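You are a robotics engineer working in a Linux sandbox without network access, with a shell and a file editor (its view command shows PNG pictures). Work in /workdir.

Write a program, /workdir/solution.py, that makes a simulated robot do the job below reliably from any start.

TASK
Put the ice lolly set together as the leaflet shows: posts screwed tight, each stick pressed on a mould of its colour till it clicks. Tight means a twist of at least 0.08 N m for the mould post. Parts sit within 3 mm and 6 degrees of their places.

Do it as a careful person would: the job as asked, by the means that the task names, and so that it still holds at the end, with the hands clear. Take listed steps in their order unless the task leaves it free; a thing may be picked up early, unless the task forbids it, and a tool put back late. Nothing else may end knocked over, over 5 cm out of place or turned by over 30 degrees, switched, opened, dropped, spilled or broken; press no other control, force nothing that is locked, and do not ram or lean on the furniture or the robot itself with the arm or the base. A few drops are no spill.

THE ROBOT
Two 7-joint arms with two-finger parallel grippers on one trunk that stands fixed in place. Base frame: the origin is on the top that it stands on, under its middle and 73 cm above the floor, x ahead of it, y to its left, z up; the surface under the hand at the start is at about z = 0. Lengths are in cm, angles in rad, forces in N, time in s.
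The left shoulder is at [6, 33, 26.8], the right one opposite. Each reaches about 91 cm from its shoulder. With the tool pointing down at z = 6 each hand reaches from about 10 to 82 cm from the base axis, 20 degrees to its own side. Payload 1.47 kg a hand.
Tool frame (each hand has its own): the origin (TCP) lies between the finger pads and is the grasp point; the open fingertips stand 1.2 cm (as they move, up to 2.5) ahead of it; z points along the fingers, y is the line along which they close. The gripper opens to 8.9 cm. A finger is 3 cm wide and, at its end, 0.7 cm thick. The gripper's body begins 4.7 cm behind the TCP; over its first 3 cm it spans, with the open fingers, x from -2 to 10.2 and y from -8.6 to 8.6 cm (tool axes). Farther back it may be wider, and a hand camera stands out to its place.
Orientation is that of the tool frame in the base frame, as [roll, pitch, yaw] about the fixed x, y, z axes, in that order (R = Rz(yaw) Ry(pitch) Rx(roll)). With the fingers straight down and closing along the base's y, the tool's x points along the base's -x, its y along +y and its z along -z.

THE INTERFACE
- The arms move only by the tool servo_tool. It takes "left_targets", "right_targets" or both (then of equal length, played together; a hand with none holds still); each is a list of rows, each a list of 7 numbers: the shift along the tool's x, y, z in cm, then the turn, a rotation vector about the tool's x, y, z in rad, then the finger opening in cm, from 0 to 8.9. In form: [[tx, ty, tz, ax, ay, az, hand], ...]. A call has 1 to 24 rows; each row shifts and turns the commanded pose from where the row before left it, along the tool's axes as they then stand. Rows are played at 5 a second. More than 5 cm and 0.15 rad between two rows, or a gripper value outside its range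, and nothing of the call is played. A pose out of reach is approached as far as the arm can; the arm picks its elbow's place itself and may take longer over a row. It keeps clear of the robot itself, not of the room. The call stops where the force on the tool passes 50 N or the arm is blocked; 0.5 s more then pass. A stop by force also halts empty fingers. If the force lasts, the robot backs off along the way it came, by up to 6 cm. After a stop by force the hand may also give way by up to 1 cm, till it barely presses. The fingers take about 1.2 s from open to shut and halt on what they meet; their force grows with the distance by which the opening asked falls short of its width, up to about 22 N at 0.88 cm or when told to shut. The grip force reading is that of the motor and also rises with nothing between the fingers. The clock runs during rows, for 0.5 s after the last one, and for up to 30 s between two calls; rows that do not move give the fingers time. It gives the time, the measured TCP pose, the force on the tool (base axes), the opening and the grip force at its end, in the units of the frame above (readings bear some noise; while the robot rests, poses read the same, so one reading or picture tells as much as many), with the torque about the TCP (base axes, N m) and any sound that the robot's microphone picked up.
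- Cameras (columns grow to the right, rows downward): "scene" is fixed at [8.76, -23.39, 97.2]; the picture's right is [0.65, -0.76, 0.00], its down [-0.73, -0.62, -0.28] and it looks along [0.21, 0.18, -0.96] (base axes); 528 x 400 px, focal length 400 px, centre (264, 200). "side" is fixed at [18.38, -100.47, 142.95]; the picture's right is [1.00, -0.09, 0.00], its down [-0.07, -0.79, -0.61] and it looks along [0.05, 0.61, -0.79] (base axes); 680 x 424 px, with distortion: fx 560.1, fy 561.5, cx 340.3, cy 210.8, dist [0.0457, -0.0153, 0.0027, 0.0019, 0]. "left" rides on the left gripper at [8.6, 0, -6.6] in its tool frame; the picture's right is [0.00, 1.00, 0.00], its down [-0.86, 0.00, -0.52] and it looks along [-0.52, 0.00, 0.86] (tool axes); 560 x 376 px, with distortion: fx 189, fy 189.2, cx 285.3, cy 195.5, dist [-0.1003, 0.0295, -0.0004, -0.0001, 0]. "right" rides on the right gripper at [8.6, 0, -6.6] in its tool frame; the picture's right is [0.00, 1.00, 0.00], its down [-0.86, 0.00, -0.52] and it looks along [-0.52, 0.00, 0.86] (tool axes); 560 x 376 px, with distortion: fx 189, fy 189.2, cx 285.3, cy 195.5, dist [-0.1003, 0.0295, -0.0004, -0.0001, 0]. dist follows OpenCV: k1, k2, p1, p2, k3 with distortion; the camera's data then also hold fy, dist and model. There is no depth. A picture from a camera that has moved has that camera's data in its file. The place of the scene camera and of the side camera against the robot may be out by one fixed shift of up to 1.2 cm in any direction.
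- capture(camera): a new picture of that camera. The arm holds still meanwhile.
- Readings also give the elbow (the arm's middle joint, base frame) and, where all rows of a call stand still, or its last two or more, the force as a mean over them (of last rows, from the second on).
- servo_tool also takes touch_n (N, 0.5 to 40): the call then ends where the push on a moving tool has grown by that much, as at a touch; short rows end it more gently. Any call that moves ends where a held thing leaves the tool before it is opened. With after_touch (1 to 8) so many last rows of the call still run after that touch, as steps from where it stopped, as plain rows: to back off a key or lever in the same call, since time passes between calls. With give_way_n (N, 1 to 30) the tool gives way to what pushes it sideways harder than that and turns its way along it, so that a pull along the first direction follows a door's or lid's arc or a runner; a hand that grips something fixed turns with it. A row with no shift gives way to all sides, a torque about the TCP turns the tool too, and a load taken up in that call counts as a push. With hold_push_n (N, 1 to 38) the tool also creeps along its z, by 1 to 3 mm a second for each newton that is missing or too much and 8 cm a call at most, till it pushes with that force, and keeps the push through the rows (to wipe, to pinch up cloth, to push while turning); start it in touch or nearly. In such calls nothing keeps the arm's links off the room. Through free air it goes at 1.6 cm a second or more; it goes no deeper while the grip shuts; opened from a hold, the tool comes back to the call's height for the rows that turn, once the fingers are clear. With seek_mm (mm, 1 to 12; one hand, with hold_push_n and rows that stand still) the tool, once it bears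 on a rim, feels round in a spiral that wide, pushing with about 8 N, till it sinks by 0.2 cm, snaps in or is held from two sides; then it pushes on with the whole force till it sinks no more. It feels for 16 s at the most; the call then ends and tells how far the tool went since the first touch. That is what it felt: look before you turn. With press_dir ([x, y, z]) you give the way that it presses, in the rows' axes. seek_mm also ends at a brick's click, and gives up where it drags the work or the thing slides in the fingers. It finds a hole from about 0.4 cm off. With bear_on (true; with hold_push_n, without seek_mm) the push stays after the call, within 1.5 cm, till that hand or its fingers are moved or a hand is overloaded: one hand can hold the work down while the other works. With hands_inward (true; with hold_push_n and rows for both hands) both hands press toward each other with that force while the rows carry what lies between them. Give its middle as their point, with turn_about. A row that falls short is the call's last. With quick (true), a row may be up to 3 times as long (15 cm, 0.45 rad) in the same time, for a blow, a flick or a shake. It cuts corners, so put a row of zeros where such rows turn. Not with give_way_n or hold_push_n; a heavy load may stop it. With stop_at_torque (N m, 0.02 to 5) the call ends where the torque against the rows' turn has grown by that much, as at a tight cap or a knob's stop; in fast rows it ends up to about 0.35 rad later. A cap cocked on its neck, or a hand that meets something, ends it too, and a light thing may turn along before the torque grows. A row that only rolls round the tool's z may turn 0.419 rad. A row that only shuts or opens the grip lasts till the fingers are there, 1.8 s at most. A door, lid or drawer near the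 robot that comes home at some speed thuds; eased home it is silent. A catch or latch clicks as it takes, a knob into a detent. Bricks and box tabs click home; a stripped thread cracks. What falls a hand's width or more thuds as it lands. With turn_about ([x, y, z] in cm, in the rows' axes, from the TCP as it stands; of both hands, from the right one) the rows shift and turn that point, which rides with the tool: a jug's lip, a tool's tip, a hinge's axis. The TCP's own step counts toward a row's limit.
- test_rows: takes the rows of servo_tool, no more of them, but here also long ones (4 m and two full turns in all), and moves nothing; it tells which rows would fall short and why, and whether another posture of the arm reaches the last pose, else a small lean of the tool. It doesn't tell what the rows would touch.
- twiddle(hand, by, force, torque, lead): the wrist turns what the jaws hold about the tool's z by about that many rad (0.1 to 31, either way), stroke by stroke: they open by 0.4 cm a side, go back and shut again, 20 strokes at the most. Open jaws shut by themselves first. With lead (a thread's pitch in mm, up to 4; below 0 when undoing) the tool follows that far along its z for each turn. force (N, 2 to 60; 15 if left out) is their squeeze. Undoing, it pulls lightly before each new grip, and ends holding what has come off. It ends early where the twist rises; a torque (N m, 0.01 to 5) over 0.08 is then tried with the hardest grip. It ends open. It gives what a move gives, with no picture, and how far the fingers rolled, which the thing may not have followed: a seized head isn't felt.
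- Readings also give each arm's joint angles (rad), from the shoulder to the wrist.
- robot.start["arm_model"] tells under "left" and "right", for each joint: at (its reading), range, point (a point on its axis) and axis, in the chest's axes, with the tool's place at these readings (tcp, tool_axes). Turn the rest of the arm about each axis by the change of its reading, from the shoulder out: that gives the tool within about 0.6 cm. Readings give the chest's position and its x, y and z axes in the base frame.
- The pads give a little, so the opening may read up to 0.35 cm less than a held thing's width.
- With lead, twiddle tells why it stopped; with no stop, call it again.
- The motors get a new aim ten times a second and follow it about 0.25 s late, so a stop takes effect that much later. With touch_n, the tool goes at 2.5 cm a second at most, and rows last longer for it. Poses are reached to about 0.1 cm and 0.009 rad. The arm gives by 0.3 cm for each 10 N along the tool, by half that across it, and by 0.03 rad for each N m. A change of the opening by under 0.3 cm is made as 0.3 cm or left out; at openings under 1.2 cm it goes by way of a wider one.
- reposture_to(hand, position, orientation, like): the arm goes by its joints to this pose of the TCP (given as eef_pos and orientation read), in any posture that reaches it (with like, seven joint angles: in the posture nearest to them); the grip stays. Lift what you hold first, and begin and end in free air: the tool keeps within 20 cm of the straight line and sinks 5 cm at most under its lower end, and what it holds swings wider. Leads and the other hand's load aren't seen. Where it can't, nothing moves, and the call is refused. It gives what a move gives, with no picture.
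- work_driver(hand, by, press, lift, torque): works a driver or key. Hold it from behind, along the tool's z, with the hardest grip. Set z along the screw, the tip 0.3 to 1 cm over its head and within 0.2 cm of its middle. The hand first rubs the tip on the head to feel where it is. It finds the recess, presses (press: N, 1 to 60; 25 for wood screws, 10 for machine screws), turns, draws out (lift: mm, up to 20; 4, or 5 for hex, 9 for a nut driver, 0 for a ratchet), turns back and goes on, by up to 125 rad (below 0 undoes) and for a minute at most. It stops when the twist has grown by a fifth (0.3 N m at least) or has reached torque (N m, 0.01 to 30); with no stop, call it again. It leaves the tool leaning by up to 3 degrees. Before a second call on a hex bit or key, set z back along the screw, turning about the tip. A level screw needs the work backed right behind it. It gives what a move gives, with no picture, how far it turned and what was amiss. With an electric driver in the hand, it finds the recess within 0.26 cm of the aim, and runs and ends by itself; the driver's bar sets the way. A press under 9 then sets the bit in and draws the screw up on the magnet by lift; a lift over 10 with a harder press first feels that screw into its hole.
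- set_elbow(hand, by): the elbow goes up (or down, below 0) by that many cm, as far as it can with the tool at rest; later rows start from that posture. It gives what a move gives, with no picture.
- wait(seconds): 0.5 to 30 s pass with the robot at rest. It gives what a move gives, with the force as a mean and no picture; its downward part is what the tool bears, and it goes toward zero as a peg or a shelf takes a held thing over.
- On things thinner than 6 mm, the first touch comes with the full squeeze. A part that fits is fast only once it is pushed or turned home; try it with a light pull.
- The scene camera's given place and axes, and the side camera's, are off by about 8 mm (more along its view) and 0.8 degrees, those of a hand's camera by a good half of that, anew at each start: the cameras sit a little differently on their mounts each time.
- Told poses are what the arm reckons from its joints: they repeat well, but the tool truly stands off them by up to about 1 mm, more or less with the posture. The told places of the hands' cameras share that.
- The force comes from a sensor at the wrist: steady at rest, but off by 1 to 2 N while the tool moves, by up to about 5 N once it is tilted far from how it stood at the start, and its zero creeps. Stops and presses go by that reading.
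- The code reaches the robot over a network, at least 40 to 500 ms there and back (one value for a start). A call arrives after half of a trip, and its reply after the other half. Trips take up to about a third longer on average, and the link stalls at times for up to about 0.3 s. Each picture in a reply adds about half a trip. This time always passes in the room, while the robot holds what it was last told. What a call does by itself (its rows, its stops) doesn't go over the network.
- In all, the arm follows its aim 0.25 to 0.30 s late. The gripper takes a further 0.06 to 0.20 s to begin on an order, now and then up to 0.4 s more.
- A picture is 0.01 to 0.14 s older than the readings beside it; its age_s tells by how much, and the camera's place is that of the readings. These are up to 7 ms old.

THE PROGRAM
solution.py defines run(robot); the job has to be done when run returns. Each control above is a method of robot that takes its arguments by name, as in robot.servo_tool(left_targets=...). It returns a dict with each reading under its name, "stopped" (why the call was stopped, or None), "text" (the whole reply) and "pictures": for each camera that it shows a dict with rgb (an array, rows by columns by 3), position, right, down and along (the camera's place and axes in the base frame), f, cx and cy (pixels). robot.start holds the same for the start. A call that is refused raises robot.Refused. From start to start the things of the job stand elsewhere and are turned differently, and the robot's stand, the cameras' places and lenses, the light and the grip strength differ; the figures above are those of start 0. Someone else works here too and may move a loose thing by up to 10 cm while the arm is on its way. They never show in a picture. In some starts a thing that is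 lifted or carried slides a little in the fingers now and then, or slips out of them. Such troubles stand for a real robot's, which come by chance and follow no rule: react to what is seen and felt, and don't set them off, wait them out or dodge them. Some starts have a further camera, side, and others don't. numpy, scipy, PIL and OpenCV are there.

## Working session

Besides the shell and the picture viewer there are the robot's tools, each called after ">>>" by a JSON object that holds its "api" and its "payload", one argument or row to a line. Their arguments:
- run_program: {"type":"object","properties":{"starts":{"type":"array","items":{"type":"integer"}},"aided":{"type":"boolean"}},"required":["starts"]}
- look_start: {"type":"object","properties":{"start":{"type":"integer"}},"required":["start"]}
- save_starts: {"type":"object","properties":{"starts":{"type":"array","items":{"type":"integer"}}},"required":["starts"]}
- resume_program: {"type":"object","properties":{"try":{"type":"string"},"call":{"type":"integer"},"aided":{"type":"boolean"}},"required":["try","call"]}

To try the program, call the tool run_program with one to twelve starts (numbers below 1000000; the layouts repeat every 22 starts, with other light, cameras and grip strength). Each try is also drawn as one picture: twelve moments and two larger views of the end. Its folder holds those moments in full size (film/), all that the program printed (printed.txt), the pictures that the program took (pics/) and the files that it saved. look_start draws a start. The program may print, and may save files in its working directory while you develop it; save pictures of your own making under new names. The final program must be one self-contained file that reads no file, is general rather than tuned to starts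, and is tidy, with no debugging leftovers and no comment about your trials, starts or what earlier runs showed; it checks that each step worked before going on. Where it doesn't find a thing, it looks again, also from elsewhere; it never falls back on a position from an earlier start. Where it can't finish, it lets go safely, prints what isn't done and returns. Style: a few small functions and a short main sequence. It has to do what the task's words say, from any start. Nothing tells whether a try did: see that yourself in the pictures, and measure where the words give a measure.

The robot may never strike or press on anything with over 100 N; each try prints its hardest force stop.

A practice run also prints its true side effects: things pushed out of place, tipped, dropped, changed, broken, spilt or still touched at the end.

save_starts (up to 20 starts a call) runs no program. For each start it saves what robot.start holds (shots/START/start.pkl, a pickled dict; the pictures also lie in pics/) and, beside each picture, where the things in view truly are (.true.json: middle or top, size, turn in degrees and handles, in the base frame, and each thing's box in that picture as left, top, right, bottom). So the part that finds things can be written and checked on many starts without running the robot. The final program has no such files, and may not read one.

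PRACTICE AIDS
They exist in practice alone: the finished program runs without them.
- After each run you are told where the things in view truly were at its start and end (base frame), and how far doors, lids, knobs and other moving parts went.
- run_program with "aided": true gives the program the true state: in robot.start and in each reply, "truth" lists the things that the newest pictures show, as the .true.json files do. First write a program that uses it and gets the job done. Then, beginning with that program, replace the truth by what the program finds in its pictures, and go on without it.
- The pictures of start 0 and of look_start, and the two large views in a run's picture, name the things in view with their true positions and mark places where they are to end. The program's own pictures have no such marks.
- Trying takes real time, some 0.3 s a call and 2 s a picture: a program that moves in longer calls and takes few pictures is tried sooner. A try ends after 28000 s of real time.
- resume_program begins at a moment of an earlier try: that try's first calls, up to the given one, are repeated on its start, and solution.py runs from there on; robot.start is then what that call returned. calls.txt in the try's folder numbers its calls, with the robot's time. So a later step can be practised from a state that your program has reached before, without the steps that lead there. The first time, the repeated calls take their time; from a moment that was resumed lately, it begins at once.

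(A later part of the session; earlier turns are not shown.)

View /workdir/v/a.png

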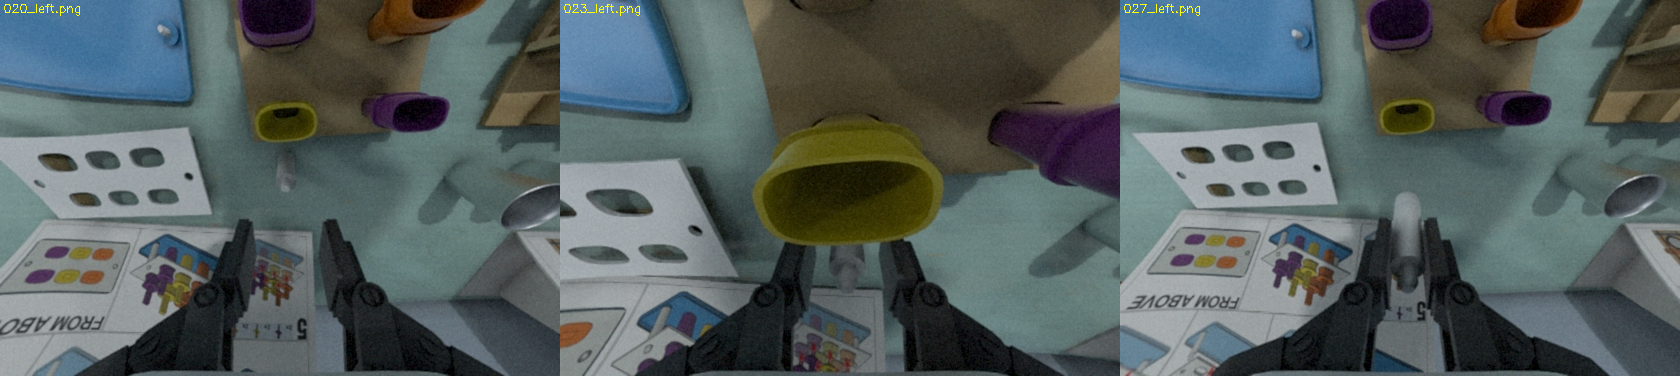

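```bash
cd /workdir; cat > dev/lib0.py <<'E'
import numpy as np, cv2, pickle, json, time
from scipy.spatial.transform import Rotation as Rot
def down(yaw=0.0, tilt=0.0):
    """fingers down; yaw about base z; tilt about tool y"""
    return Rot.from_euler('z',yaw).as_matrix()@np.diag([-1.,1,-1])@Rot.from_euler('y',tilt).as_matrix()
class Arm:
    def __init__(s,robot,side):
        s.robot=robot;s.side=side;s.take(robot.start);s.grip=min(8.9,s.width)
    def take(s,r):
        s.r=r;s.p=np.array(r[s.side+'_eef_pos'],float);s.R=Rot.from_euler('xyz',r[s.side+'_orientation']).as_matrix()
        s.width=r[s.side+'_grip_width'];s.f=np.array(r[s.side+'_wrist_force']);s.m=np.array(r[s.side+'_moment'])
        s.cp=s.p.copy();s.cR=s.R.copy()
        return r
    def rows(s,rows,**k):
        return s.take(s.robot.servo_tool(**{s.side+'_targets':[[float(x) for x in r] for r in rows]},**k))
    def move(s,p=None,R=None,grip=None,step=4.0,turn=0.14,quiet=True,**k):
        p=s.cp if p is None else np.array(p,float);R=s.cR if R is None else R
        if grip is not None:s.grip=grip
        rv=Rot.from_matrix(s.cR.T@R).as_rotvec();d=p-s.cp
        n=max(1,int(np.ceil(max(np.linalg.norm(d)/step,np.linalg.norm(rv)/turn))))
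        rows=[];Rc=s.cR.copy()
        for i in range(n):
            rows.append([*(Rc.T@d/n),*(rv/n),s.grip]);Rc=Rc@Rot.from_rotvec(rv/n).as_matrix()
        for i in range(0,n,24):
            r=s.rows(rows[i:i+24],**k)
            if r['stopped']:break
        e=np.linalg.norm(s.p-p)
        if not r['stopped'] and e<0.3 and not k:
            s.cp=p+0.3*(s.p-p);s.cR=R@Rot.from_rotvec(0.3*Rot.from_matrix(R.T@s.R).as_rotvec()).as_matrix()
        if not quiet or r['stopped'] or e>0.3:
            print(s.side,'move',np.round(p,2),'->',s.p,'ang err',np.round(Rot.from_matrix(s.R.T@R).as_rotvec(),3),'w',s.width,'f',s.f,'t',r['t'],r['stopped'])
        return r
    def setgrip(s,w):
        s.grip=w;cp,cR=s.cp,s.cR;r=s.rows([[0,0,0,0,0,0,w]]);s.cp,s.cR=cp,cR;return r
def things(r,name):
    return [t for t in r['truth'] if t['name']==name]
N=[0]
def snap(robot,cam,tag):
    r=robot.capture(camera=cam)
    pickle.dump(dict(r),open(f'{N[0]:02d}_{tag}.pkl','wb'));N[0]+=1
    return r
def brief(r,side):
    keep=[l for l in r['text'].split('\n') if not l.startswith(('left_','right_','chest','left joints','right joints')) ]
    print('   >>',side,r[side+'_eef_pos'],r[side+'_orientation'],'w',r[side+'_grip_width'],'ff',r[side+'_finger_force'],'f',r[side+'_wrist_force'],'m',r[side+'_moment'],'|',' / '.join(keep))
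def tr(robot,*names,cam='scene'):
    r=robot.capture(camera=cam)
    print('   T',[(t['name'][6:],t['centre'],t['yaw'],t['tilt']) for t in r['truth'] if t['name'] in names])
    return r
def ax(deg):
    a=np.radians(deg);return np.array([np.cos(a),np.sin(a),0]),np.array([-np.sin(a),np.cos(a),0])
E
cat > dev/e2.py <<'E'
def run(robot):
    L=Arm(robot,'left');R=Arm(robot,'right')
    T=robot.start
    b=things(T,'mould base')[0];post=max(things(T,'mould post'),key=lambda t:t['centre'][1])['centre']
    R.move([30,-40,30],down())
    L.move([post[0],post[1],18],down(),grip=4)
    L.move([post[0],post[1],6.5],down())
    brief(L.setgrip(0),'left')
    g=L.p.copy()
    L.move([g[0],g[1],18],quiet=False)
    snap(robot,'left','held')
    u,v=ax(b['yaw']);s=np.array(b['centre'])-9.9*u
    L.move([s[0],s[1],18],down(),quiet=False)
    L.move([s[0],s[1],g[2]+2.6],down(),quiet=False)
    if L.width<1:return
    snap(robot,'left','over')
    tr(robot,'mould post','mould base')
    brief(L.rows([[0,0,0.2,0,0,0,0]]*12,touch_n=3),'left')
    snap(robot,'left','touch')
    tr(robot,'mould post','mould base')
    brief(L.rows([[0,0,0,0,0,0,0]]*4,hold_push_n=8,seek_mm=4),'left')
    snap(robot,'left','seek')
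    tr(robot,'mould post','mould base')
    r=L.take(robot.twiddle(hand='left',by=6.3,lead=1.0,torque=0.12));brief(r,'left')
    snap(robot,'left','tw')
    tr(robot,'mould post','mould base')
    r=L.take(robot.twiddle(hand='left',by=31,lead=1.0,torque=0.12));brief(r,'left')
    snap(robot,'left','tw')
    tr(robot,'mould post','mould base')
E
cat dev/lib0.py dev/e2.py > solution.py
```

```text
(no output)
```

>>> {"api": "run_program", "payload": {
  "starts": [1,2],
  "aided": true
}}

```text
start 1: the program ran to its end; ended at 129 s after 22 calls; force stops 0; side effects: none; picture: runs/005_start1/film.png
truly, at the start (base frame, cm): mould base middle [29.6, -0.7, 1.0], turned -88.0 degrees; mould deck middle [43.0, -1.0, 2.2], turned -90.0 degrees; lolly mould middle [15.8, 18.5, 4.8], turned -93.0 degrees; lolly mould middle [22.3, 27.2, 4.8], turned -93.0 degrees; lolly mould middle [16.3, 27.5, 4.8], turned -93.0 degrees; lolly mould middle [27.8, 17.8, 4.8], turned -93.0 degrees; lolly mould middle [28.3, 26.8, 4.8], turned -93.0 degrees; lolly mould middle [21.8, 18.2, 4.8], turned -93.0 degrees; mould post middle [34.7, 25.7, 3.7], turned 90.0 degrees; mould post middle [43.7, -19.3, 3.7], turned 122.0 degrees; lolly stick middle [30.3, -18.5, 5.9], turned -71.0 degrees; lolly stick middle [27.6, -29.0, 5.9], turned -71.0 degrees; lolly stick middle [33.2, -27.0, 5.9], turned -71.0 degrees; lolly stick middle [18.9, -22.5, 5.9], turned -71.0 degrees; lolly stick middle [21.9, -31.0, 5.9], turned -71.0 degrees; lolly stick middle [24.6, -20.5, 5.9], turned -71.0 degrees
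truly, at the end (base frame, cm): mould base middle [19.4, 8.9, 1.0], turned -180.0 degrees; mould deck middle [43.0, -1.0, 2.2], turned -90.0 degrees; lolly mould middle [16.1, 18.9, 4.8], turned -91.0 degrees; lolly mould middle [22.2, 27.9, 4.8], turned -91.0 degrees; lolly mould middle [16.2, 28.0, 4.8], turned -91.0 degrees; lolly mould middle [28.1, 18.8, 4.8], turned -91.0 degrees; lolly mould middle [28.2, 27.8, 4.8], turned -91.0 degrees; lolly mould middle [22.1, 18.9, 4.8], turned -91.0 degrees; mould post middle [29.3, 9.0, 4.5], turned -2.0 degrees; mould post middle [43.7, -19.3, 3.7], turned 122.0 degrees; lolly stick middle [30.3, -18.5, 5.9], turned -71.0 degrees; lolly stick middle [27.6, -29.0, 5.9], turned -71.0 degrees; lolly stick middle [33.2, -27.0, 5.9], turned -71.0 degrees; lolly stick middle [18.9, -22.5, 5.9], turned -71.0 degrees; lolly stick middle [21.9, -31.0, 5.9], turned -71.0 degrees; lolly stick middle [24.6, -20.5, 5.9], turned -71.0 degrees
   >> left [34.79, 25.73, 6.48] [3.141, -0.002, 3.142] w 1.89 ff 28.4 f [-0.1, 0.0, 0.1] m [0.0, -0.03, 0.0] | t: 6.5
left move [34.79 25.73 18.  ] -> [34.79 25.73 18.  ] ang err [ 0.    -0.001  0.   ] w 1.89 f [ 0.1  0.1 -0.2] t 7.8 None
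left move [29.25  9.19 18.  ] -> [29.28  9.24 18.03] ang err [-0.    -0.    -0.002] w 1.89 f [ 0.   0.1 -0.3] t 10.4 None
left move [29.25  9.19  9.08] -> [29.31  9.15  9.12] ang err [-0.    -0.    -0.002] w 1.89 f [ 0.1 -0.1 -0.1] t 12.5 None
   T [('base', [29.6, -0.7, 1.0], -88.0, 0), ('post', [29.2, 9.1, 6.3], 90.0, 0), ('post', [43.7, -19.3, 3.7], 122.0, 0)]
   >> left [29.28, 9.13, 7.79] [3.142, 0.0, 3.14] w 1.89 ff 28.0 f [-0.1, -0.4, 0.4] m [-0.01, 0.04, 0.02] | t: 15.2 / stopped in row 9 (left hand): the force on the tool changed by as much as was asked; the commanded pose now lies on the row's line, as far along as the tool got
   T [('base', [29.6, -0.7, 1.0], -88.0, 0), ('post', [29.2, 9.2, 5.0], 90.0, 0), ('post', [43.7, -19.3, 3.7], 122.0, 0)]
   >> left [29.36, 9.14, 7.75] [-3.138, 0.005, 3.14] w 1.89 ff 27.8 f [-1.9, 2.5, 10.2] m [0.12, 0.07, -0.02] | t: 32.7 / the left tool went since the first touch: [0.06, 0.06, -0.01]
   T [('base', [29.8, -0.7, 1.0], -87.0, 0), ('post', [29.3, 9.2, 5.0], 90.0, 0), ('post', [43.7, -19.3, 3.7], 122.0, 0)]
   >> left [29.29, 9.17, 7.72] [3.14, 0.003, 3.121] w 2.85 ff 0.0 f [0.0, 0.3, 0.0] m [-0.05, 0.01, 0.0] | t: 59.9 / fingers rolled: 6.301 / strokes: 3
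   T [('base', [29.5, -0.7, 1.0], -88.0, 0), ('post', [29.2, 9.2, 4.8], 89.0, 0), ('post', [43.7, -19.3, 3.7], 122.0, 0)]
   >> left [29.29, 9.05, 7.26] [-3.138, -0.014, -0.799] w 2.89 ff 0.1 f [0.0, 0.1, -0.1] m [-0.01, 0.0, 0.0] | t: 128.9 / fingers rolled: 13.963 / strokes: 7 / stopped: the twist at the wrist rose to the torque asked for
   T [('base', [19.4, 8.9, 1.0], -180.0, 0), ('post', [29.3, 9.0, 4.5], -2.0, 0), ('post', [43.7, -19.3, 3.7], 122.0, 0)]

start 2: the program ran to its end; ended at 111 s after 22 calls; force stops 0; side effects: none; picture: runs/005_start2/film.png
truly, at the start (base frame, cm): mould base middle [22.7, -0.8, 1.0], turned -87.0 degrees; mould deck middle [39.0, -1.4, 2.2], turned -102.0 degrees; lolly mould middle [24.0, 23.2, 4.8], turned -97.0 degrees; lolly mould middle [31.0, 31.4, 4.8], turned -97.0 degrees; lolly mould middle [25.0, 32.2, 4.8], turned -97.0 degrees; lolly mould middle [35.9, 21.8, 4.8], turned -97.0 degrees; lolly mould middle [37.0, 30.7, 4.8], turned -97.0 degrees; lolly mould middle [29.9, 22.5, 4.8], turned -97.0 degrees; mould post middle [42.2, 15.1, 3.7], turned 124.0 degrees; mould post middle [47.3, -19.0, 3.7], turned 70.0 degrees; lolly stick middle [34.5, -22.0, 5.9], turned -103.0 degrees; lolly stick middle [26.6, -29.3, 5.9], turned -103.0 degrees; lolly stick middle [32.4, -30.7, 5.9], turned -103.0 degrees; lolly stick middle [22.9, -19.2, 5.9], turned -103.0 degrees; lolly stick middle [20.8, -27.9, 5.9], turned -103.0 degrees; lolly stick middle [28.7, -20.6, 5.9], turned -103.0 degrees
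truly, at the end (base frame, cm): mould base middle [16.2, 1.3, 1.0], turned -130.0 degrees; mould deck middle [39.0, -1.4, 2.2], turned -102.0 degrees; lolly mould middle [24.0, 23.2, 4.8], turned -97.0 degrees; lolly mould middle [31.0, 31.4, 4.8], turned -97.0 degrees; lolly mould middle [25.0, 32.2, 4.8], turned -97.0 degrees; lolly mould middle [35.9, 21.8, 4.8], turned -97.0 degrees; lolly mould middle [37.0, 30.7, 4.8], turned -97.0 degrees; lolly mould middle [29.9, 22.5, 4.8], turned -97.0 degrees; mould post middle [22.6, 8.9, 4.5], turned 81.0 degrees; mould post middle [47.3, -19.0, 3.7], turned 70.0 degrees; lolly stick middle [34.5, -22.0, 5.9], turned -103.0 degrees; lolly stick middle [26.6, -29.3, 5.9], turned -103.0 degrees; lolly stick middle [32.4, -30.7, 5.9], turned -103.0 degrees; lolly stick middle [22.9, -19.2, 5.9], turned -103.0 degrees; lolly stick middle [20.8, -27.9, 5.9], turned -103.0 degrees; lolly stick middle [28.7, -20.6, 5.9], turned -103.0 degrees
   >> left [42.21, 15.12, 6.5] [-3.14, 0.002, 3.14] w 1.87 ff 28.2 f [0.1, 0.1, 0.3] m [-0.01, 0.02, 0.01] | t: 5.4
left move [42.21 15.12 18.  ] -> [42.17 15.11 18.08] ang err [-0.001  0.001 -0.001] w 1.87 f [0.1 0.1 0.4] t 6.6 None
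left move [22.18  9.09 18.  ] -> [22.06  9.08 18.  ] ang err [-0.001 -0.003 -0.001] w 1.87 f [ 0.2  0.  -0.2] t 8.7 None
left move [22.18  9.09  9.1 ] -> [22.13  9.02  9.07] ang err [-0.002 -0.002 -0.002] w 1.87 f [0.3 0.  0.4] t 9.9 None
   T [('base', [22.7, -0.8, 1.0], -87.0, 0), ('post', [22.0, 9.0, 6.3], 124.0, 1), ('post', [47.3, -19.0, 3.7], 70.0, 0)]
   >> left [22.19, 9.0, 8.35] [-3.141, -0.003, 3.14] w 1.87 ff 28.0 f [0.2, 0.3, 0.3] m [0.03, 0.0, 0.0] | t: 11.8 / stopped in row 6 (left hand): the force on the tool changed by as much as was asked; the commanded pose now lies on the row's line, as far along as the tool got
   T [('base', [22.7, -0.8, 1.0], -87.0, 0), ('post', [22.1, 8.9, 5.6], 124.0, 1), ('post', [47.3, -19.0, 3.7], 70.0, 0)]
   >> left [22.25, 8.96, 7.74] [3.138, -0.002, -3.142] w 1.87 ff 28.3 f [-0.2, 0.5, 1.0] m [-0.01, 0.03, 0.01] | t: 15.2 / the left tool went since the first touch: [-0.02, 0.02, -0.56] / stopped in row 4 (left hand): it sank and bears again, or is held from two sides; the commanded pose is now the measured one
   T [('base', [22.7, -1.0, 1.0], -87.0, 0), ('post', [22.2, 8.9, 5.0], 124.0, 0), ('post', [47.3, -19.0, 3.7], 70.0, 0)]
   >> left [22.31, 8.94, 7.59] [3.133, 0.0, 3.122] w 2.88 ff 0.1 f [0.1, -0.1, 0.3] m [0.02, 0.01, 0.0] | t: 43.0 / fingers rolled: 6.301 / strokes: 3
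   T [('base', [22.4, -1.0, 1.0], -88.0, 0), ('post', [22.2, 8.9, 4.8], 123.0, 0), ('post', [47.3, -19.0, 3.7], 70.0, 0)]
   >> left [22.48, 8.92, 7.37] [3.133, 0.017, -2.56] w 2.88 ff 0.1 f [-0.1, 0.1, 0.4] m [0.01, 0.0, 0.01] | t: 110.8 / fingers rolled: 12.968 / strokes: 7 / stopped: the twist at the wrist rose to the torque asked for
   T [('base', [16.2, 1.3, 1.0], -130.0, 0), ('post', [22.6, 8.9, 4.5], 81.0, 0), ('post', [47.3, -19.0, 3.7], 70.0, 0)]
```

```bash
cd /workdir; cat runs/005_start2/calls.txt | tr '\n' ';'; cat > dev/e3.py <<'E'
def run(robot):
    L=Arm(robot,'left');L.grip=0
    brief(robot.start,'left')
    p0=L.p.copy()
    total=0
    for k in range(7):
        L.setgrip(2.9);L.move([p0[0],p0[1],L.p[2]],down(1.5),turn=0.14)
        L.setgrip(0)
        if k<5:
            r=L.rows([[0,0,0,0,0,0,0]]*3+[[0,0,0,0,0,0.3,0]]*10+[[0,0,0,0,0,0,0]]*3,hold_push_n=12,stop_at_torque=0.15);brief(r,'left')
            total+=3
        else:
            for j in range(15):
                r=L.rows([[0,0,0,0,0,0,0]]*1+[[0,0,0,0,0,0.1,0]]*2+[[0,0,0,0,0,0,0]]*3,hold_push_n=12,bear_on=True);total+=0.2
                print(round(total,2),L.p,L.f,L.m,r['left_orientation'],r['stopped'])
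                if abs(L.m[2])>0.2:break
            if abs(L.m[2])>0.2:break
        tr(robot,'mould post','mould base')
    tr(robot,'mould post','mould base')
    for j in range(10):
        r=L.rows([[0,0,0,0,0,0,0]]*1+[[0,0,0,0,0,0.05,0]]*2+[[0,0,0,0,0,0,0]]*3,hold_push_n=20,bear_on=True);total+=0.1
        brief(r,'left')
    tr(robot,'mould post','mould base')
E
cat dev/lib0.py dev/e3.py > solution.py
```

```text
1 1.6 s servo_tool;2 2.8 s servo_tool;3 4.0 s servo_tool;4 5.4 s servo_tool;5 6.6 s servo_tool;6 6.7 s capture;7 8.7 s servo_tool;8 9.9 s servo_tool;9 9.9 s capture;10 10.0 s capture;11 11.8 s servo_tool;12 11.8 s capture;13 11.9 s capture;14 15.2 s servo_tool;15 15.2 s capture;16 15.3 s capture;17 43.0 s twiddle;18 43.0 s capture;19 43.1 s capture;20 110.8 s twiddle;21 110.8 s capture;22 110.9 s capture;
```

>>> {"api": "resume_program", "payload": {
  "try": "runs/005_start2",
  "call": 16,
  "aided": true
}}

```text
start 2: the program ran to its end; ended at 146 s after 66 calls; force stops 0; side effects: lolly base is still touched; lolly post0 is still touched; picture: runs/006_start2/film.png
truly, at the start (base frame, cm): mould base middle [22.7, -0.8, 1.0], turned -87.0 degrees; mould deck middle [39.0, -1.4, 2.2], turned -102.0 degrees; lolly mould middle [24.0, 23.2, 4.8], turned -97.0 degrees; lolly mould middle [31.0, 31.4, 4.8], turned -97.0 degrees; lolly mould middle [25.0, 32.2, 4.8], turned -97.0 degrees; lolly mould middle [35.9, 21.8, 4.8], turned -97.0 degrees; lolly mould middle [37.0, 30.7, 4.8], turned -97.0 degrees; lolly mould middle [29.9, 22.5, 4.8], turned -97.0 degrees; mould post middle [42.2, 15.1, 3.7], turned 124.0 degrees; mould post middle [47.3, -19.0, 3.7], turned 70.0 degrees; lolly stick middle [34.5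, -22.0, 5.9], turned -103.0 degrees; lolly stick middle [26.6, -29.3, 5.9], turned -103.0 degrees; lolly stick middle [32.4, -30.7, 5.9], turned -103.0 degrees; lolly stick middle [22.9, -19.2, 5.9], turned -103.0 degrees; lolly stick middle [20.8, -27.9, 5.9], turned -103.0 degrees; lolly stick middle [28.7, -20.6, 5.9], turned -103.0 degrees
truly, at the end (base frame, cm): mould base middle [16.0, 1.2, 0.9], turned -130.0 degrees; mould deck middle [39.0, -1.4, 2.2], turned -102.0 degrees; lolly mould middle [24.0, 23.2, 4.8], turned -97.0 degrees; lolly mould middle [31.0, 31.4, 4.8], turned -97.0 degrees; lolly mould middle [25.0, 32.2, 4.8], turned -97.0 degrees; lolly mould middle [35.9, 21.8, 4.8], turned -97.0 degrees; lolly mould middle [37.0, 30.7, 4.8], turned -97.0 degrees; lolly mould middle [29.9, 22.5, 4.8], turned -97.0 degrees; mould post middle [22.4, 8.8, 4.5], turned 80.0 degrees; mould post middle [47.3, -19.0, 3.7], turned 70.0 degrees; lolly stick middle [34.5, -22.0, 5.9], turned -103.0 degrees; lolly stick middle [26.6, -29.3, 5.9], turned -103.0 degrees; lolly stick middle [32.4, -30.7, 5.9], turned -103.0 degrees; lolly stick middle [22.9, -19.2, 5.9], turned -103.0 degrees; lolly stick middle [20.8, -27.9, 5.9], turned -103.0 degrees; lolly stick middle [28.7, -20.6, 5.9], turned -103.0 degrees
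2, 2.04] None
17.8 [22.26  8.88  4.77] [-2.  -1.4 13. ] [ 0.05 -0.06  0.  ] [-3.138, 0.002, 1.84] None
18.0 [22.26  8.91  4.77] [ 0.6 -0.8 10.1] [-0.03 -0.04 -0.01] [-3.14, 0.004, 1.642] None
   T [('base', [22.4, -0.9, 1.0], -89.0, 0), ('post', [22.3, 9.0, 4.5], 174.0, 0), ('post', [47.3, -19.0, 3.7], 70.0, 0)]
left move [22.25  8.96  4.36] -> [22.07  9.22  3.94] ang err [0.    0.007 0.002] w 2.88 f [-0.1 -0.1  0.4] t 113.6 None
18.2 [22.19  9.06  3.93] [-0.6  3.8 14.7] [ 0.08  0.05 -0.01] [3.142, 0.004, -1.847] None
18.4 [22.22  9.03  3.92] [-0.4  2.8 11.9] [ 0.05 -0.07  0.02] [3.138, 0.004, -2.042] None
18.6 [22.24  9.01  3.92] [-2.1  0.7 10.9] [0.08 0.07 0.  ] [3.138, 0.005, -2.243] None
18.8 [22.27  9.02  3.92] [-0.5 -0.8  9.8] [0.1  0.04 0.12] [-3.142, 0.004, -2.437] None
19.0 [22.26  8.98  3.88] [-1.5  0.8 13.8] [0.04 0.07 0.16] [3.14, 0.002, -2.642] None
19.2 [22.24  8.98  3.8 ] [-1.4  1.3 14.2] [0.   0.08 0.15] [3.138, 0.002, -2.843] None
19.4 [22.29  9.01  3.75] [-2.   1.1 14.4] [-0.04  0.08  0.25] [3.138, 0.002, -3.033] None
   T [('base', [22.3, -1.0, 1.0], -90.0, 0), ('post', [22.3, 8.9, 4.5], 121.0, 0), ('post', [47.3, -19.0, 3.7], 70.0, 0)]
   >> left [22.31, 8.91, 3.69] [3.135, 0.004, -3.137] w 1.87 ff 28.5 f [-2.4, 3.3, 21.1] m [0.0, 0.01, 0.24] | t: 129.6
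   >> left [22.34, 8.78, 3.67] [3.141, -0.002, 3.047] w 1.87 ff 27.6 f [-1.8, 0.4, 19.3] m [0.05, 0.02, 0.29] | t: 131.4
   >> left [22.32, 8.8, 3.64] [3.138, -0.004, 2.949] w 1.87 ff 27.6 f [-2.5, -1.1, 16.1] m [0.03, 0.09, 0.24] | t: 133.2
   >> left [22.35, 8.78, 3.63] [3.138, 0.0, 2.848] w 1.87 ff 27.8 f [-2.0, -0.7, 22.0] m [0.31, 0.15, 0.26] | t: 135.0
   >> left [22.33, 8.82, 3.63] [3.135, -0.003, 2.749] w 1.87 ff 27.8 f [-2.6, -0.9, 19.5] m [0.31, 0.17, 0.3] | t: 136.8
   >> left [22.35, 8.82, 3.63] [3.135, -0.003, 2.652] w 1.87 ff 27.8 f [-1.3, 1.4, 20.7] m [0.27, 0.12, 0.36] | t: 138.6
   >> left [22.31, 8.86, 3.62] [3.134, -0.005, 2.551] w 1.87 ff 27.7 f [-1.2, 0.7, 20.4] m [0.29, 0.16, 0.34] | t: 140.4
   >> left [22.35, 8.88, 3.63] [3.135, -0.005, 2.449] w 1.87 ff 28.2 f [-0.6, -0.4, 16.9] m [0.26, 0.1, 0.29] | t: 142.2
   >> left [22.34, 8.85, 3.63] [3.134, -0.005, 2.344] w 1.87 ff 28.1 f [0.2, -3.0, 15.3] m [0.3, 0.13, 0.21] | t: 144.0
   >> left [22.34, 8.83, 3.62] [3.133, -0.005, 2.253] w 1.87 ff 28.1 f [0.3, 0.0, 19.4] m [0.31, 0.12, 0.27] | t: 145.8
   T [('base', [16.0, 1.2, 0.9], -130.0, 0), ('post', [22.4, 8.8, 4.5], 80.0, 0), ('post', [47.3, -19.0, 3.7], 70.0, 0)]
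```

```bash
cd /workdir; cut -c1-220 runs/006_start2/printed.txt | head -34
```

```text
   >> left [22.25, 8.96, 7.74] [3.138, -0.002, 3.14] w 1.87 ff 28.4 f [-0.1, 0.8, 0.8] m [-0.03, 0.07, 0.0] | taken
   >> left [22.52, 8.63, 7.68] [3.135, 0.009, 1.636] w 1.87 ff 28.3 f [1.3, -1.0, 12.3] m [-0.02, -0.09, 0.01] | t: 24.1
   T [('base', [22.9, -1.4, 1.0], -88.0, 0), ('post', [22.6, 8.5, 4.9], -48.0, 0), ('post', [47.3, -19.0, 3.7], 70.0, 0)]
left move [22.25  8.96  7.68] -> [22.01  9.29  7.2 ] ang err [0.011 0.005 0.01 ] w 2.88 f [-0.1 -0.3  0.2] t 30.9 None
   >> left [22.15, 8.97, 7.13] [-3.138, -0.003, 1.651] w 1.87 ff 28.0 f [0.3, -0.5, 12.2] m [0.0, -0.08, 0.0] | t: 36.1
   T [('base', [22.6, -0.8, 1.0], -87.0, 0), ('post', [22.2, 9.1, 4.8], 141.0, 0), ('post', [47.3, -19.0, 3.7], 70.0, 0)]
left move [22.25  8.96  7.12] -> [21.97  9.3   6.6 ] ang err [ 0.006  0.003 -0.004] w 2.88 f [-0.1  0.2  0.3] t 42.9 None
   >> left [22.14, 9.01, 6.49] [-3.138, 0.0, 1.639] w 1.87 ff 28.3 f [-0.4, -0.4, 12.2] m [0.01, -0.08, 0.01] | t: 48.1
   T [('base', [22.4, -0.7, 1.0], -88.0, 0), ('post', [22.1, 9.2, 4.7], -31.0, 0), ('post', [47.3, -19.0, 3.7], 70.0, 0)]
left move [22.25  8.96  6.48] -> [22.12  9.22  5.94] ang err [0.007 0.003 0.002] w 2.84 f [-0.2  0.   0.3] t 54.9 None
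   >> left [22.2, 9.06, 5.88] [3.14, -0.005, 1.644] w 1.87 ff 27.5 f [-1.0, 0.9, 10.9] m [-0.04, -0.15, 0.01] | t: 60.1
   T [('base', [22.5, -0.9, 1.0], -88.0, 0), ('post', [22.2, 9.0, 4.7], 157.0, 0), ('post', [47.3, -19.0, 3.7], 70.0, 0)]
left move [22.25  8.96  5.86] -> [22.1   9.2   5.45] ang err [ 0.006 -0.002 -0.   ] w 2.88 f [0.2 0.1 0.1] t 66.7 None
   >> left [22.21, 8.96, 5.36] [-3.142, 0.005, 1.644] w 1.87 ff 28.6 f [-1.9, -2.3, 12.3] m [0.1, 0.01, 0.02] | t: 71.9
   T [('base', [22.5, -0.9, 1.0], -88.0, 0), ('post', [22.2, 9.0, 4.6], -14.0, 0), ('post', [47.3, -19.0, 3.7], 70.0, 0)]
left move [22.25  8.96  5.36] -> [22.11  9.23  4.89] ang err [ 0.004  0.003 -0.   ] w 2.84 f [0.2 0.1 0.3] t 78.8 None
15.2 [22.24  8.99  4.86] [ 0.1  0.  11.6] [0.11 0.12 0.01] [3.141, -0.003, -1.841] None
15.4 [22.27  8.98  4.86] [ 0.2  0.4 11.6] [0.09 0.09 0.01] [-3.141, -0.003, -2.042] None
15.6 [22.29  8.96  4.85] [ 0.7  0.4 11.6] [0.04 0.17 0.02] [-3.14, 0.0, -2.243] None
15.8 [22.34  8.93  4.87] [-0.2  0.5 12.6] [ 0.08 -0.02  0.01] [3.142, -0.003, -2.442] None
16.0 [22.32  8.95  4.86] [ 0.   0.4 11.9] [0.11 0.1  0.02] [-3.14, -0.002, -2.646] None
16.2 [22.33  8.92  4.86] [ 0.9 -0.4 14.1] [0.24 0.06 0.01] [-3.14, -0.002, -2.84] None
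16.4 [22.34  8.89  4.85] [ 0.9 -1.  11.6] [ 0.05 -0.06  0.02] [-3.14, -0.002, -3.042] None
16.6 [22.33  8.85  4.85] [ 1.4 -1.2 11.3] [-0.03  0.03  0.02] [3.141, 0.0, 3.044] None
16.8 [22.32  8.83  4.84] [ 1.2 -1.1 11.8] [ 0.04 -0.02  0.02] [-3.14, 0.0, 2.84] None
17.0 [22.32  8.83  4.84] [-0.7 -2.4 11.7] [ 0.01 -0.06  0.02] [-3.14, -0.002, 2.642] None
17.2 [22.3   8.85  4.83] [ 0.9 -0.4 12.4] [-0.03 -0.11  0.01] [-3.14, 0.002, 2.438] None
17.4 [22.28  8.86  4.82] [-0.5 -2.6 12.1] [ 0.04 -0.07 -0.01] [-3.138, 0.002, 2.241] None
17.6 [22.27  8.87  4.78] [-0.4 -2.7 11.5] [-0.11  0.06  0.03] [-3.14, 0.002, 2.04] None
17.8 [22.26  8.88  4.77] [-2.  -1.4 13. ] [ 0.05 -0.06  0.  ] [-3.138, 0.002, 1.84] None
18.0 [22.26  8.91  4.77] [ 0.6 -0.8 10.1] [-0.03 -0.04 -0.01] [-3.14, 0.004, 1.642] None
   T [('base', [22.4, -0.9, 1.0], -89.0, 0), ('post', [22.3, 9.0, 4.5], 174.0, 0), ('post', [47.3, -19.0, 3.7], 70.0, 0)]
left move [22.25  8.96  4.36] -> [22.07  9.22  3.94] ang err [0.    0.007 0.002] w 2.88 f [-0.1 -0.1  0.4] t 113.6 None
18.2 [22.19  9.06  3.93] [-0.6  3.8 14.7] [ 0.08  0.05 -0.01] [3.142, 0.004, -1.847] None
```

```bash
cd /workdir; cat > dev/e4.py <<'E'
def truth(robot,name):
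    return things(robot.capture(camera='scene'),name)
def spin(a,g,step=0.4,dz=0):
    n=int(np.ceil(abs(a)/step));return [[0,0,dz/n,0,0,a/n,g]]*n
def do_post(robot,A,post,sign):
    A.move([post[0],post[1],20],down(),grip=4)
    A.move([post[0],post[1],6.5],down())
    A.setgrip(0)
    g=A.p.copy()
    A.move([g[0],g[1],18])
    b=truth(robot,'mould base')[0]
    u,v=ax(b['yaw']);s=np.array(b['centre'])+sign*9.9*u
    A.move([s[0],s[1],18],down())
    A.move([s[0],s[1],g[2]+2.6],down())
    snap(robot,A.side,'over')
    brief(A.rows([[0,0,0.2,0,0,0,0]]*12,touch_n=3),A.side)
    if A.p[2]>g[2]+1.6:
        brief(A.rows([[0,0,0,0,0,0,0]]*4,hold_push_n=8,seek_mm=4),A.side)
    p=A.p.copy()
    r=A.rows(spin(1.2,0,dz=.04));
    for k in range(6):
        r=A.rows([[0,0,0,0,0,0,2.9]]*3+spin(-2.4,2.9)+[[0,0,0,0,0,0,0]]*4+spin(2.4,0,dz=0.076));brief(r,A.side)
    tr(robot,'mould post','mould base')
    for k in range(3):
        r=A.rows([[0,0,0,0,0,0,2.9]]*3+spin(-2.4,2.9)+[[0,0,0,0,0,0,0]]*4)
        z=A.p[2]
        r=A.rows([[0,0,0,0,0,0,0]]*4+spin(2.4,0,0.12),hold_push_n=15,stop_at_torque=0.14);brief(r,A.side)
        stop=r['stopped']
        r=A.take(robot.wait(seconds=0.6));brief(r,A.side)
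        A.rows([[0,0,-0.5,0,0,0,0]]);brief(A.r,A.side)
        tr(robot,'mould post','mould base')
        if stop:break
    A.setgrip(4)
    snap(robot,A.side,'done')
    A.move([A.p[0],A.p[1],20])
def run(robot):
    L=Arm(robot,'left');R=Arm(robot,'right')
    T=robot.start
    posts=sorted(t['centre'][::-1] for t in things(T,'mould post'))
    posts=sorted([p[::-1] for p in posts],key=lambda p:p[1])
    R.move([30,-42,30],down())
    do_post(robot,L,posts[1],-1)
    L.move([30,40,30],down())
    do_post(robot,R,posts[0],1)
    d=things(T,'mould deck')[0];c=d['centre'];yaw=np.radians(d['yaw'])
    R.move([c[0],c[1],20],down(yaw),grip=4.2)
    R.move([c[0],c[1],6.5])
    snap(robot,'right','deckpre')
    R.move([c[0],c[1],3.4],step=0.5,touch_n=5,quiet=False)
    snap(robot,'right','deckpre')
    brief(R.setgrip(0),'right')
    R.move([c[0],c[1],14])
    snap(robot,'right','deckheld')
    tr(robot,'mould deck','mould base')
    b=truth(robot,'mould base')[0];c=b['centre']
    R.move([c[0],c[1],14],down(np.radians(b['yaw'])))
    R.move([c[0],c[1],10.2])
    snap(robot,'right','deckover')
    tr(robot,'mould deck','mould base')
    brief(R.rows([[0,0,0.2,0,0,0,0]]*14,touch_n=4),'right')
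    snap(robot,'right','deckon')
    tr(robot,'mould deck','mould base','mould post')
    R.setgrip(4.2)
    R.move(R.p+[0,0,10])
    snap(robot,'right','deckdone')
    tr(robot,'mould deck','mould base','mould post')
    R.move([30,-42,30],down(-1.57))
E
cat dev/lib0.py dev/e4.py > solution.py
```

```text
(no output)
```

>>> {"api": "run_program", "payload": {
  "starts": [1],
  "aided": true
}}

```text
start 1: the program ran to its end; ended at 180 s after 86 calls; force stops 0; side effects: none; picture: runs/007_start1/film.png
truly, at the start (base frame, cm): mould base middle [29.6, -0.7, 1.0], turned -88.0 degrees; mould deck middle [43.0, -1.0, 2.2], turned -90.0 degrees; lolly mould middle [15.8, 18.5, 4.8], turned -93.0 degrees; lolly mould middle [22.3, 27.2, 4.8], turned -93.0 degrees; lolly mould middle [16.3, 27.5, 4.8], turned -93.0 degrees; lolly mould middle [27.8, 17.8, 4.8], turned -93.0 degrees; lolly mould middle [28.3, 26.8, 4.8], turned -93.0 degrees; lolly mould middle [21.8, 18.2, 4.8], turned -93.0 degrees; mould post middle [34.7, 25.7, 3.7], turned 90.0 degrees; mould post middle [43.7, -19.3, 3.7], turned 122.0 degrees; lolly stick middle [30.3, -18.5, 5.9], turned -71.0 degrees; lolly stick middle [27.6, -29.0, 5.9], turned -71.0 degrees; lolly stick middle [33.2, -27.0, 5.9], turned -71.0 degrees; lolly stick middle [18.9, -22.5, 5.9], turned -71.0 degrees; lolly stick middle [21.9, -31.0, 5.9], turned -71.0 degrees; lolly stick middle [24.6, -20.5, 5.9], turned -71.0 degrees
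truly, at the end (base frame, cm): mould base middle [28.5, -0.6, 1.0], turned -101.0 degrees; mould deck middle [28.5, -0.6, 7.2], turned -101.0 degrees; lolly mould middle [15.8, 18.5, 4.8], turned -93.0 degrees; lolly mould middle [22.3, 27.2, 4.8], turned -93.0 degrees; lolly mould middle [16.3, 27.5, 4.8], turned -93.0 degrees; lolly mould middle [27.8, 17.8, 4.8], turned -93.0 degrees; lolly mould middle [28.3, 26.8, 4.8], turned -93.0 degrees; lolly mould middle [21.8, 18.2, 4.8], turned -93.0 degrees; mould post middle [30.4, 9.2, 4.5], turned 77.0 degrees; mould post middle [26.6, -10.3, 4.5], turned 125.0 degrees; lolly stick middle [30.3, -18.5, 5.9], turned -71.0 degrees; lolly stick middle [27.6, -29.0, 5.9], turned -71.0 degrees; lolly stick middle [33.2, -27.0, 5.9], turned -71.0 degrees; lolly stick middle [18.9, -22.5, 5.9], turned -71.0 degrees; lolly stick middle [21.9, -31.0, 5.9], turned -71.0 degrees; lolly stick middle [24.6, -20.5, 5.9], turned -71.0 degrees
20.1
   >> right [26.3, -10.43, 7.29] [-3.14, 0.002, 1.935] w 1.89 ff 28.0 f [-0.2, 0.4, 0.2] m [0.02, 0.01, -0.01] | t: 126.0
   >> right [26.32, -10.47, 7.25] [-3.142, 0.003, 1.939] w 1.89 ff 28.2 f [0.4, 0.2, 0.5] m [0.09, 0.13, -0.02] | t: 131.8
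   T [('base', [28.6, -0.9, 1.0], -102.0, 0), ('post', [30.7, 8.8, 4.5], 76.0, 0), ('post', [26.4, -10.6, 4.6], -53.0, 0)]
   >> right [26.46, -10.35, 7.2] [-3.138, 0.002, 1.944] w 1.89 ff 28.0 f [-0.9, -2.8, 14.0] m [-0.16, 0.18, 0.02] | t: 142.3
   >> right [26.46, -10.34, 7.2] [-3.138, 0.002, 1.944] w 1.89 ff 28.2 f [-0.9, -3.0, 14.0] m [-0.12, 0.16, 0.01] | t: 143.5
   >> right [26.39, -10.46, 7.2] [-3.14, 0.002, 1.943] w 1.89 ff 28.0 f [1.4, 0.3, 1.1] m [0.01, 0.08, -0.03] | t: 144.3
   T [('base', [28.6, -0.7, 1.0], -103.0, 0), ('post', [30.8, 8.9, 4.5], 76.0, 0), ('post', [26.4, -10.4, 4.5], 169.0, 0)]
   >> right [26.37, -10.29, 7.14] [-3.138, -0.005, -2.718] w 1.89 ff 28.1 f [0.4, -0.5, 1.3] m [0.01, 0.13, -0.07] | t: 152.1 / stopped in row 11 (right hand): the torque grew by the amount asked; the commanded pose is now the measured one
   >> right [26.39, -10.29, 7.14] [-3.138, -0.005, -2.716] w 1.89 ff 27.2 f [0.2, -0.3, 1.1] m [0.0, 0.1, -0.02] | t: 153.3
   >> right [26.37, -10.31, 7.61] [-3.135, -0.007, -2.716] w 1.89 ff 27.5 f [1.1, 0.0, -1.2] m [-0.15, 0.2, 0.0] | t: 154.2
   T [('base', [28.4, -0.6, 1.4], -101.0, 0), ('post', [30.4, 9.1, 4.9], 77.0, 0), ('post', [26.5, -10.3, 5.0], 125.0, 0)]
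right move [43.  -1.   3.4] -> [43.06 -0.97  3.45] ang err [ 0.001 -0.001 -0.001] w 4.29 f [ 0.6 -0.4  0.6] t 164.9 None
   >> right [43.06, -0.99, 3.46] [3.14, 0.0, 1.569] w 2.81 ff 27.5 f [0.7, -0.2, 0.8] m [0.15, 0.09, 0.0] | t: 166.5
   T [('base', [28.4, -0.6, 1.0], -101.0, 0), ('deck', [43.0, -1.1, 12.8], -90.0, 0)]
   T [('base', [28.4, -0.6, 1.0], -101.0, 0), ('deck', [28.4, -0.6, 9.0], -101.0, 0)]
   >> right [28.41, -0.63, 8.47] [-3.14, 0.001, 1.379] w 2.81 ff 28.0 f [0.7, 0.5, 1.2] m [-0.14, 0.09, 0.01] | t: 173.8 / stopped in row 11 (right hand): the force on the tool changed by as much as was asked; the commanded pose now lies on the row's line, as far along as the tool got
   T [('base', [28.5, -0.6, 1.0], -101.0, 0), ('deck', [28.5, -0.6, 7.2], -101.0, 0), ('post', [30.4, 9.2, 4.5], 77.0, 0), ('post', [26.6, -10.3, 4.5], 125.0, 0)]
   T [('base', [28.5, -0.6, 1.0], -101.0, 0), ('deck', [28.5, -0.6, 7.2], -101.0, 0), ('post', [30.4, 9.2, 4.5], 77.0, 0), ('post', [26.6, -10.3, 4.5], 125.0, 0)]
```

```bash
cd /workdir; D=$(ls -d runs/* | tail -1); cut -c1-260 $D/printed.txt | head -14
```

```text
   >> left [29.23, 9.21, 8.23] [-3.14, 0.002, -3.141] w 1.89 ff 27.9 f [-0.1, 0.1, -0.1] m [0.0, 0.0, 0.01] | t: 13.1 / stopped in row 6 (left hand): the force on the tool changed by as much as was asked; the commanded pose now lies on the row's line, as far a
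   >> left [29.3, 9.28, 7.74] [3.14, -0.001, 3.142] w 1.89 ff 28.1 f [-0.3, 0.7, 1.0] m [-0.01, 0.06, -0.01] | t: 15.9 / the left tool went since the first touch: [0.0, 0.14, -0.51] / stopped in row 4 (left hand): it sank and bears again, or is held from two s
   >> left [29.3, 9.24, 7.68] [3.138, -0.002, 1.941] w 1.89 ff 27.7 f [-0.1, -0.1, 0.1] m [-0.04, -0.03, -0.01] | t: 23.4
   >> left [29.34, 9.27, 7.55] [3.138, 0.0, 1.941] w 1.89 ff 28.0 f [-0.2, 0.1, 0.1] m [-0.01, -0.08, -0.01] | t: 29.3
   >> left [29.29, 9.26, 7.52] [-3.141, 0.002, 1.941] w 1.89 ff 27.9 f [-0.4, -0.2, 0.4] m [-0.05, 0.0, 0.02] | t: 35.1
   >> left [29.32, 9.3, 7.44] [3.138, 0.0, 1.941] w 1.89 ff 28.1 f [0.4, 0.6, 0.5] m [0.0, 0.0, 0.02] | t: 41.2
   >> left [29.3, 9.33, 7.4] [-3.142, 0.002, 1.939] w 1.89 ff 28.4 f [0.2, 0.4, 0.5] m [-0.02, 0.02, 0.02] | t: 47.1
   >> left [29.33, 9.3, 7.35] [3.138, 0.002, 1.945] w 1.89 ff 27.7 f [0.2, 0.0, -0.2] m [-0.02, -0.02, -0.02] | t: 52.9
   T [('base', [27.4, -0.4, 1.0], -101.0, 0), ('post', [29.2, 9.3, 4.6], -84.0, 0), ('post', [43.7, -19.3, 3.7], 122.0, 0)]
   >> left [29.52, 9.09, 7.27] [3.14, 0.002, 1.947] w 1.89 ff 27.6 f [-0.3, 3.8, 15.3] m [0.17, 0.1, 0.02] | t: 63.2
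   >> left [29.52, 9.09, 7.27] [3.14, 0.003, 1.942] w 1.89 ff 28.1 f [-0.2, 3.9, 15.4] m [0.16, 0.1, 0.02] | t: 64.4
   >> left [29.38, 9.2, 7.24] [3.14, 0.003, 1.941] w 1.89 ff 27.8 f [0.9, -0.3, 2.3] m [-0.06, 0.01, 0.01] | t: 65.2
   T [('base', [27.5, -0.6, 1.0], -101.0, 0), ('post', [29.3, 9.1, 4.5], 138.0, 0), ('post', [43.7, -19.3, 3.7], 122.0, 0)]
   >> left [29.57, 8.92, 7.09] [-3.138, 0.003, -3.012] w 1.89 ff 28.2 f [0.1, 0.5, 0.4] m [0.0, 0.04, 0.01] | t: 73.7 / stopped in row 14 (left hand): the torque grew by the amount asked; the commanded pose is now the measured one
```

```bash
cd /workdir; cat > dev/e5.py <<'E'
def truth(robot,name):
    return things(robot.capture(camera='scene'),name)
def near(robot,name,p):
    t=min(truth(robot,name),key=lambda t:np.hypot(*(np.array(t['centre'][:2])-p[:2])))
    print('   T',t['name'],t['centre'],t['yaw'],t['tilt'],t['foot_top_z']);return t
def run(robot):
    L=Arm(robot,'left');R=Arm(robot,'right')
    T=robot.capture(camera='scene')
    L.move([25,25,28],down(-1.57),grip=4.2)
    for m,(i,j) in [((27.8,17.8),(-1,1)),((21.8,18.2),(-1,-1)),((15.8,18.5),(0,1))]:
        L.move([m[0],m[1],20],down(np.radians(-93)),grip=4.2)
        L.move([m[0],m[1],13]);snap(robot,'left','mpre')
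        L.move([m[0],m[1],9.3])
        brief(L.setgrip(0),'left')
        L.move([m[0],m[1],21])
        snap(robot,'left','mheld')
        d=truth(robot,'mould deck')[0];u,v=ax(d['yaw']);s=np.array(d['centre'])+5.6*i*u+2.6*j*v
        L.move([s[0],s[1],21],down(np.radians(d['yaw'])))
        L.move([s[0],s[1],17]);snap(robot,'left','mover')
        brief(L.rows([[0,0,0.5,0,0,0,0]]*16,touch_n=4),'left')
        near(robot,'lolly mould',s)
        L.setgrip(3.6);brief(L.r,'left')
        L.move(L.p+[0,0,10]);print(s)
        near(robot,'lolly mould',s)
    snap(robot,'left','after')
    L.move([25,35,28],down(-1.57))
    R.move([30.3,-18.5,22],down(np.radians(-71)),grip=3)
    R.move([30.3,-18.5,15]);snap(robot,'right','spre')
    R.move([30.3,-18.5,10.6]);snap(robot,'right','spre')
    brief(R.setgrip(0),'right')
    R.move([30.3,-18.5,25]);snap(robot,'right','sheld')
    t=near(robot,'lolly mould',s);s=t['centre']
    R.move([s[0],s[1],25],down(np.radians(t['yaw'])))
    R.move([s[0],s[1],21]);snap(robot,'right','sover')
    snap(robot,'left','sover')
    brief(R.rows([[0,0,0.5,0,0,0,0]]*20,touch_n=3),'right')
    snap(robot,'right','son')
    near(robot,'lolly stick',s);near(robot,'lolly mould',s)
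    for k in range(10):
        brief(R.rows([[0,0,0.15,0,0,0,0]]),'right')
        if R.f[2]>38 or R.r['stopped']:break
    near(robot,'lolly stick',s);near(robot,'lolly mould',s);near(robot,'mould base',s)
    R.rows([[0,0,-R.f[2]*0.03,0,0,0,0]])
    R.setgrip(3);R.move(R.p+[0,0,8])
    snap(robot,'right','sdone')
    near(robot,'lolly stick',s);near(robot,'lolly mould',s);near(robot,'mould base',s)
E
cat dev/lib0.py dev/e5.py > solution.py
```

```text
(no output)
```

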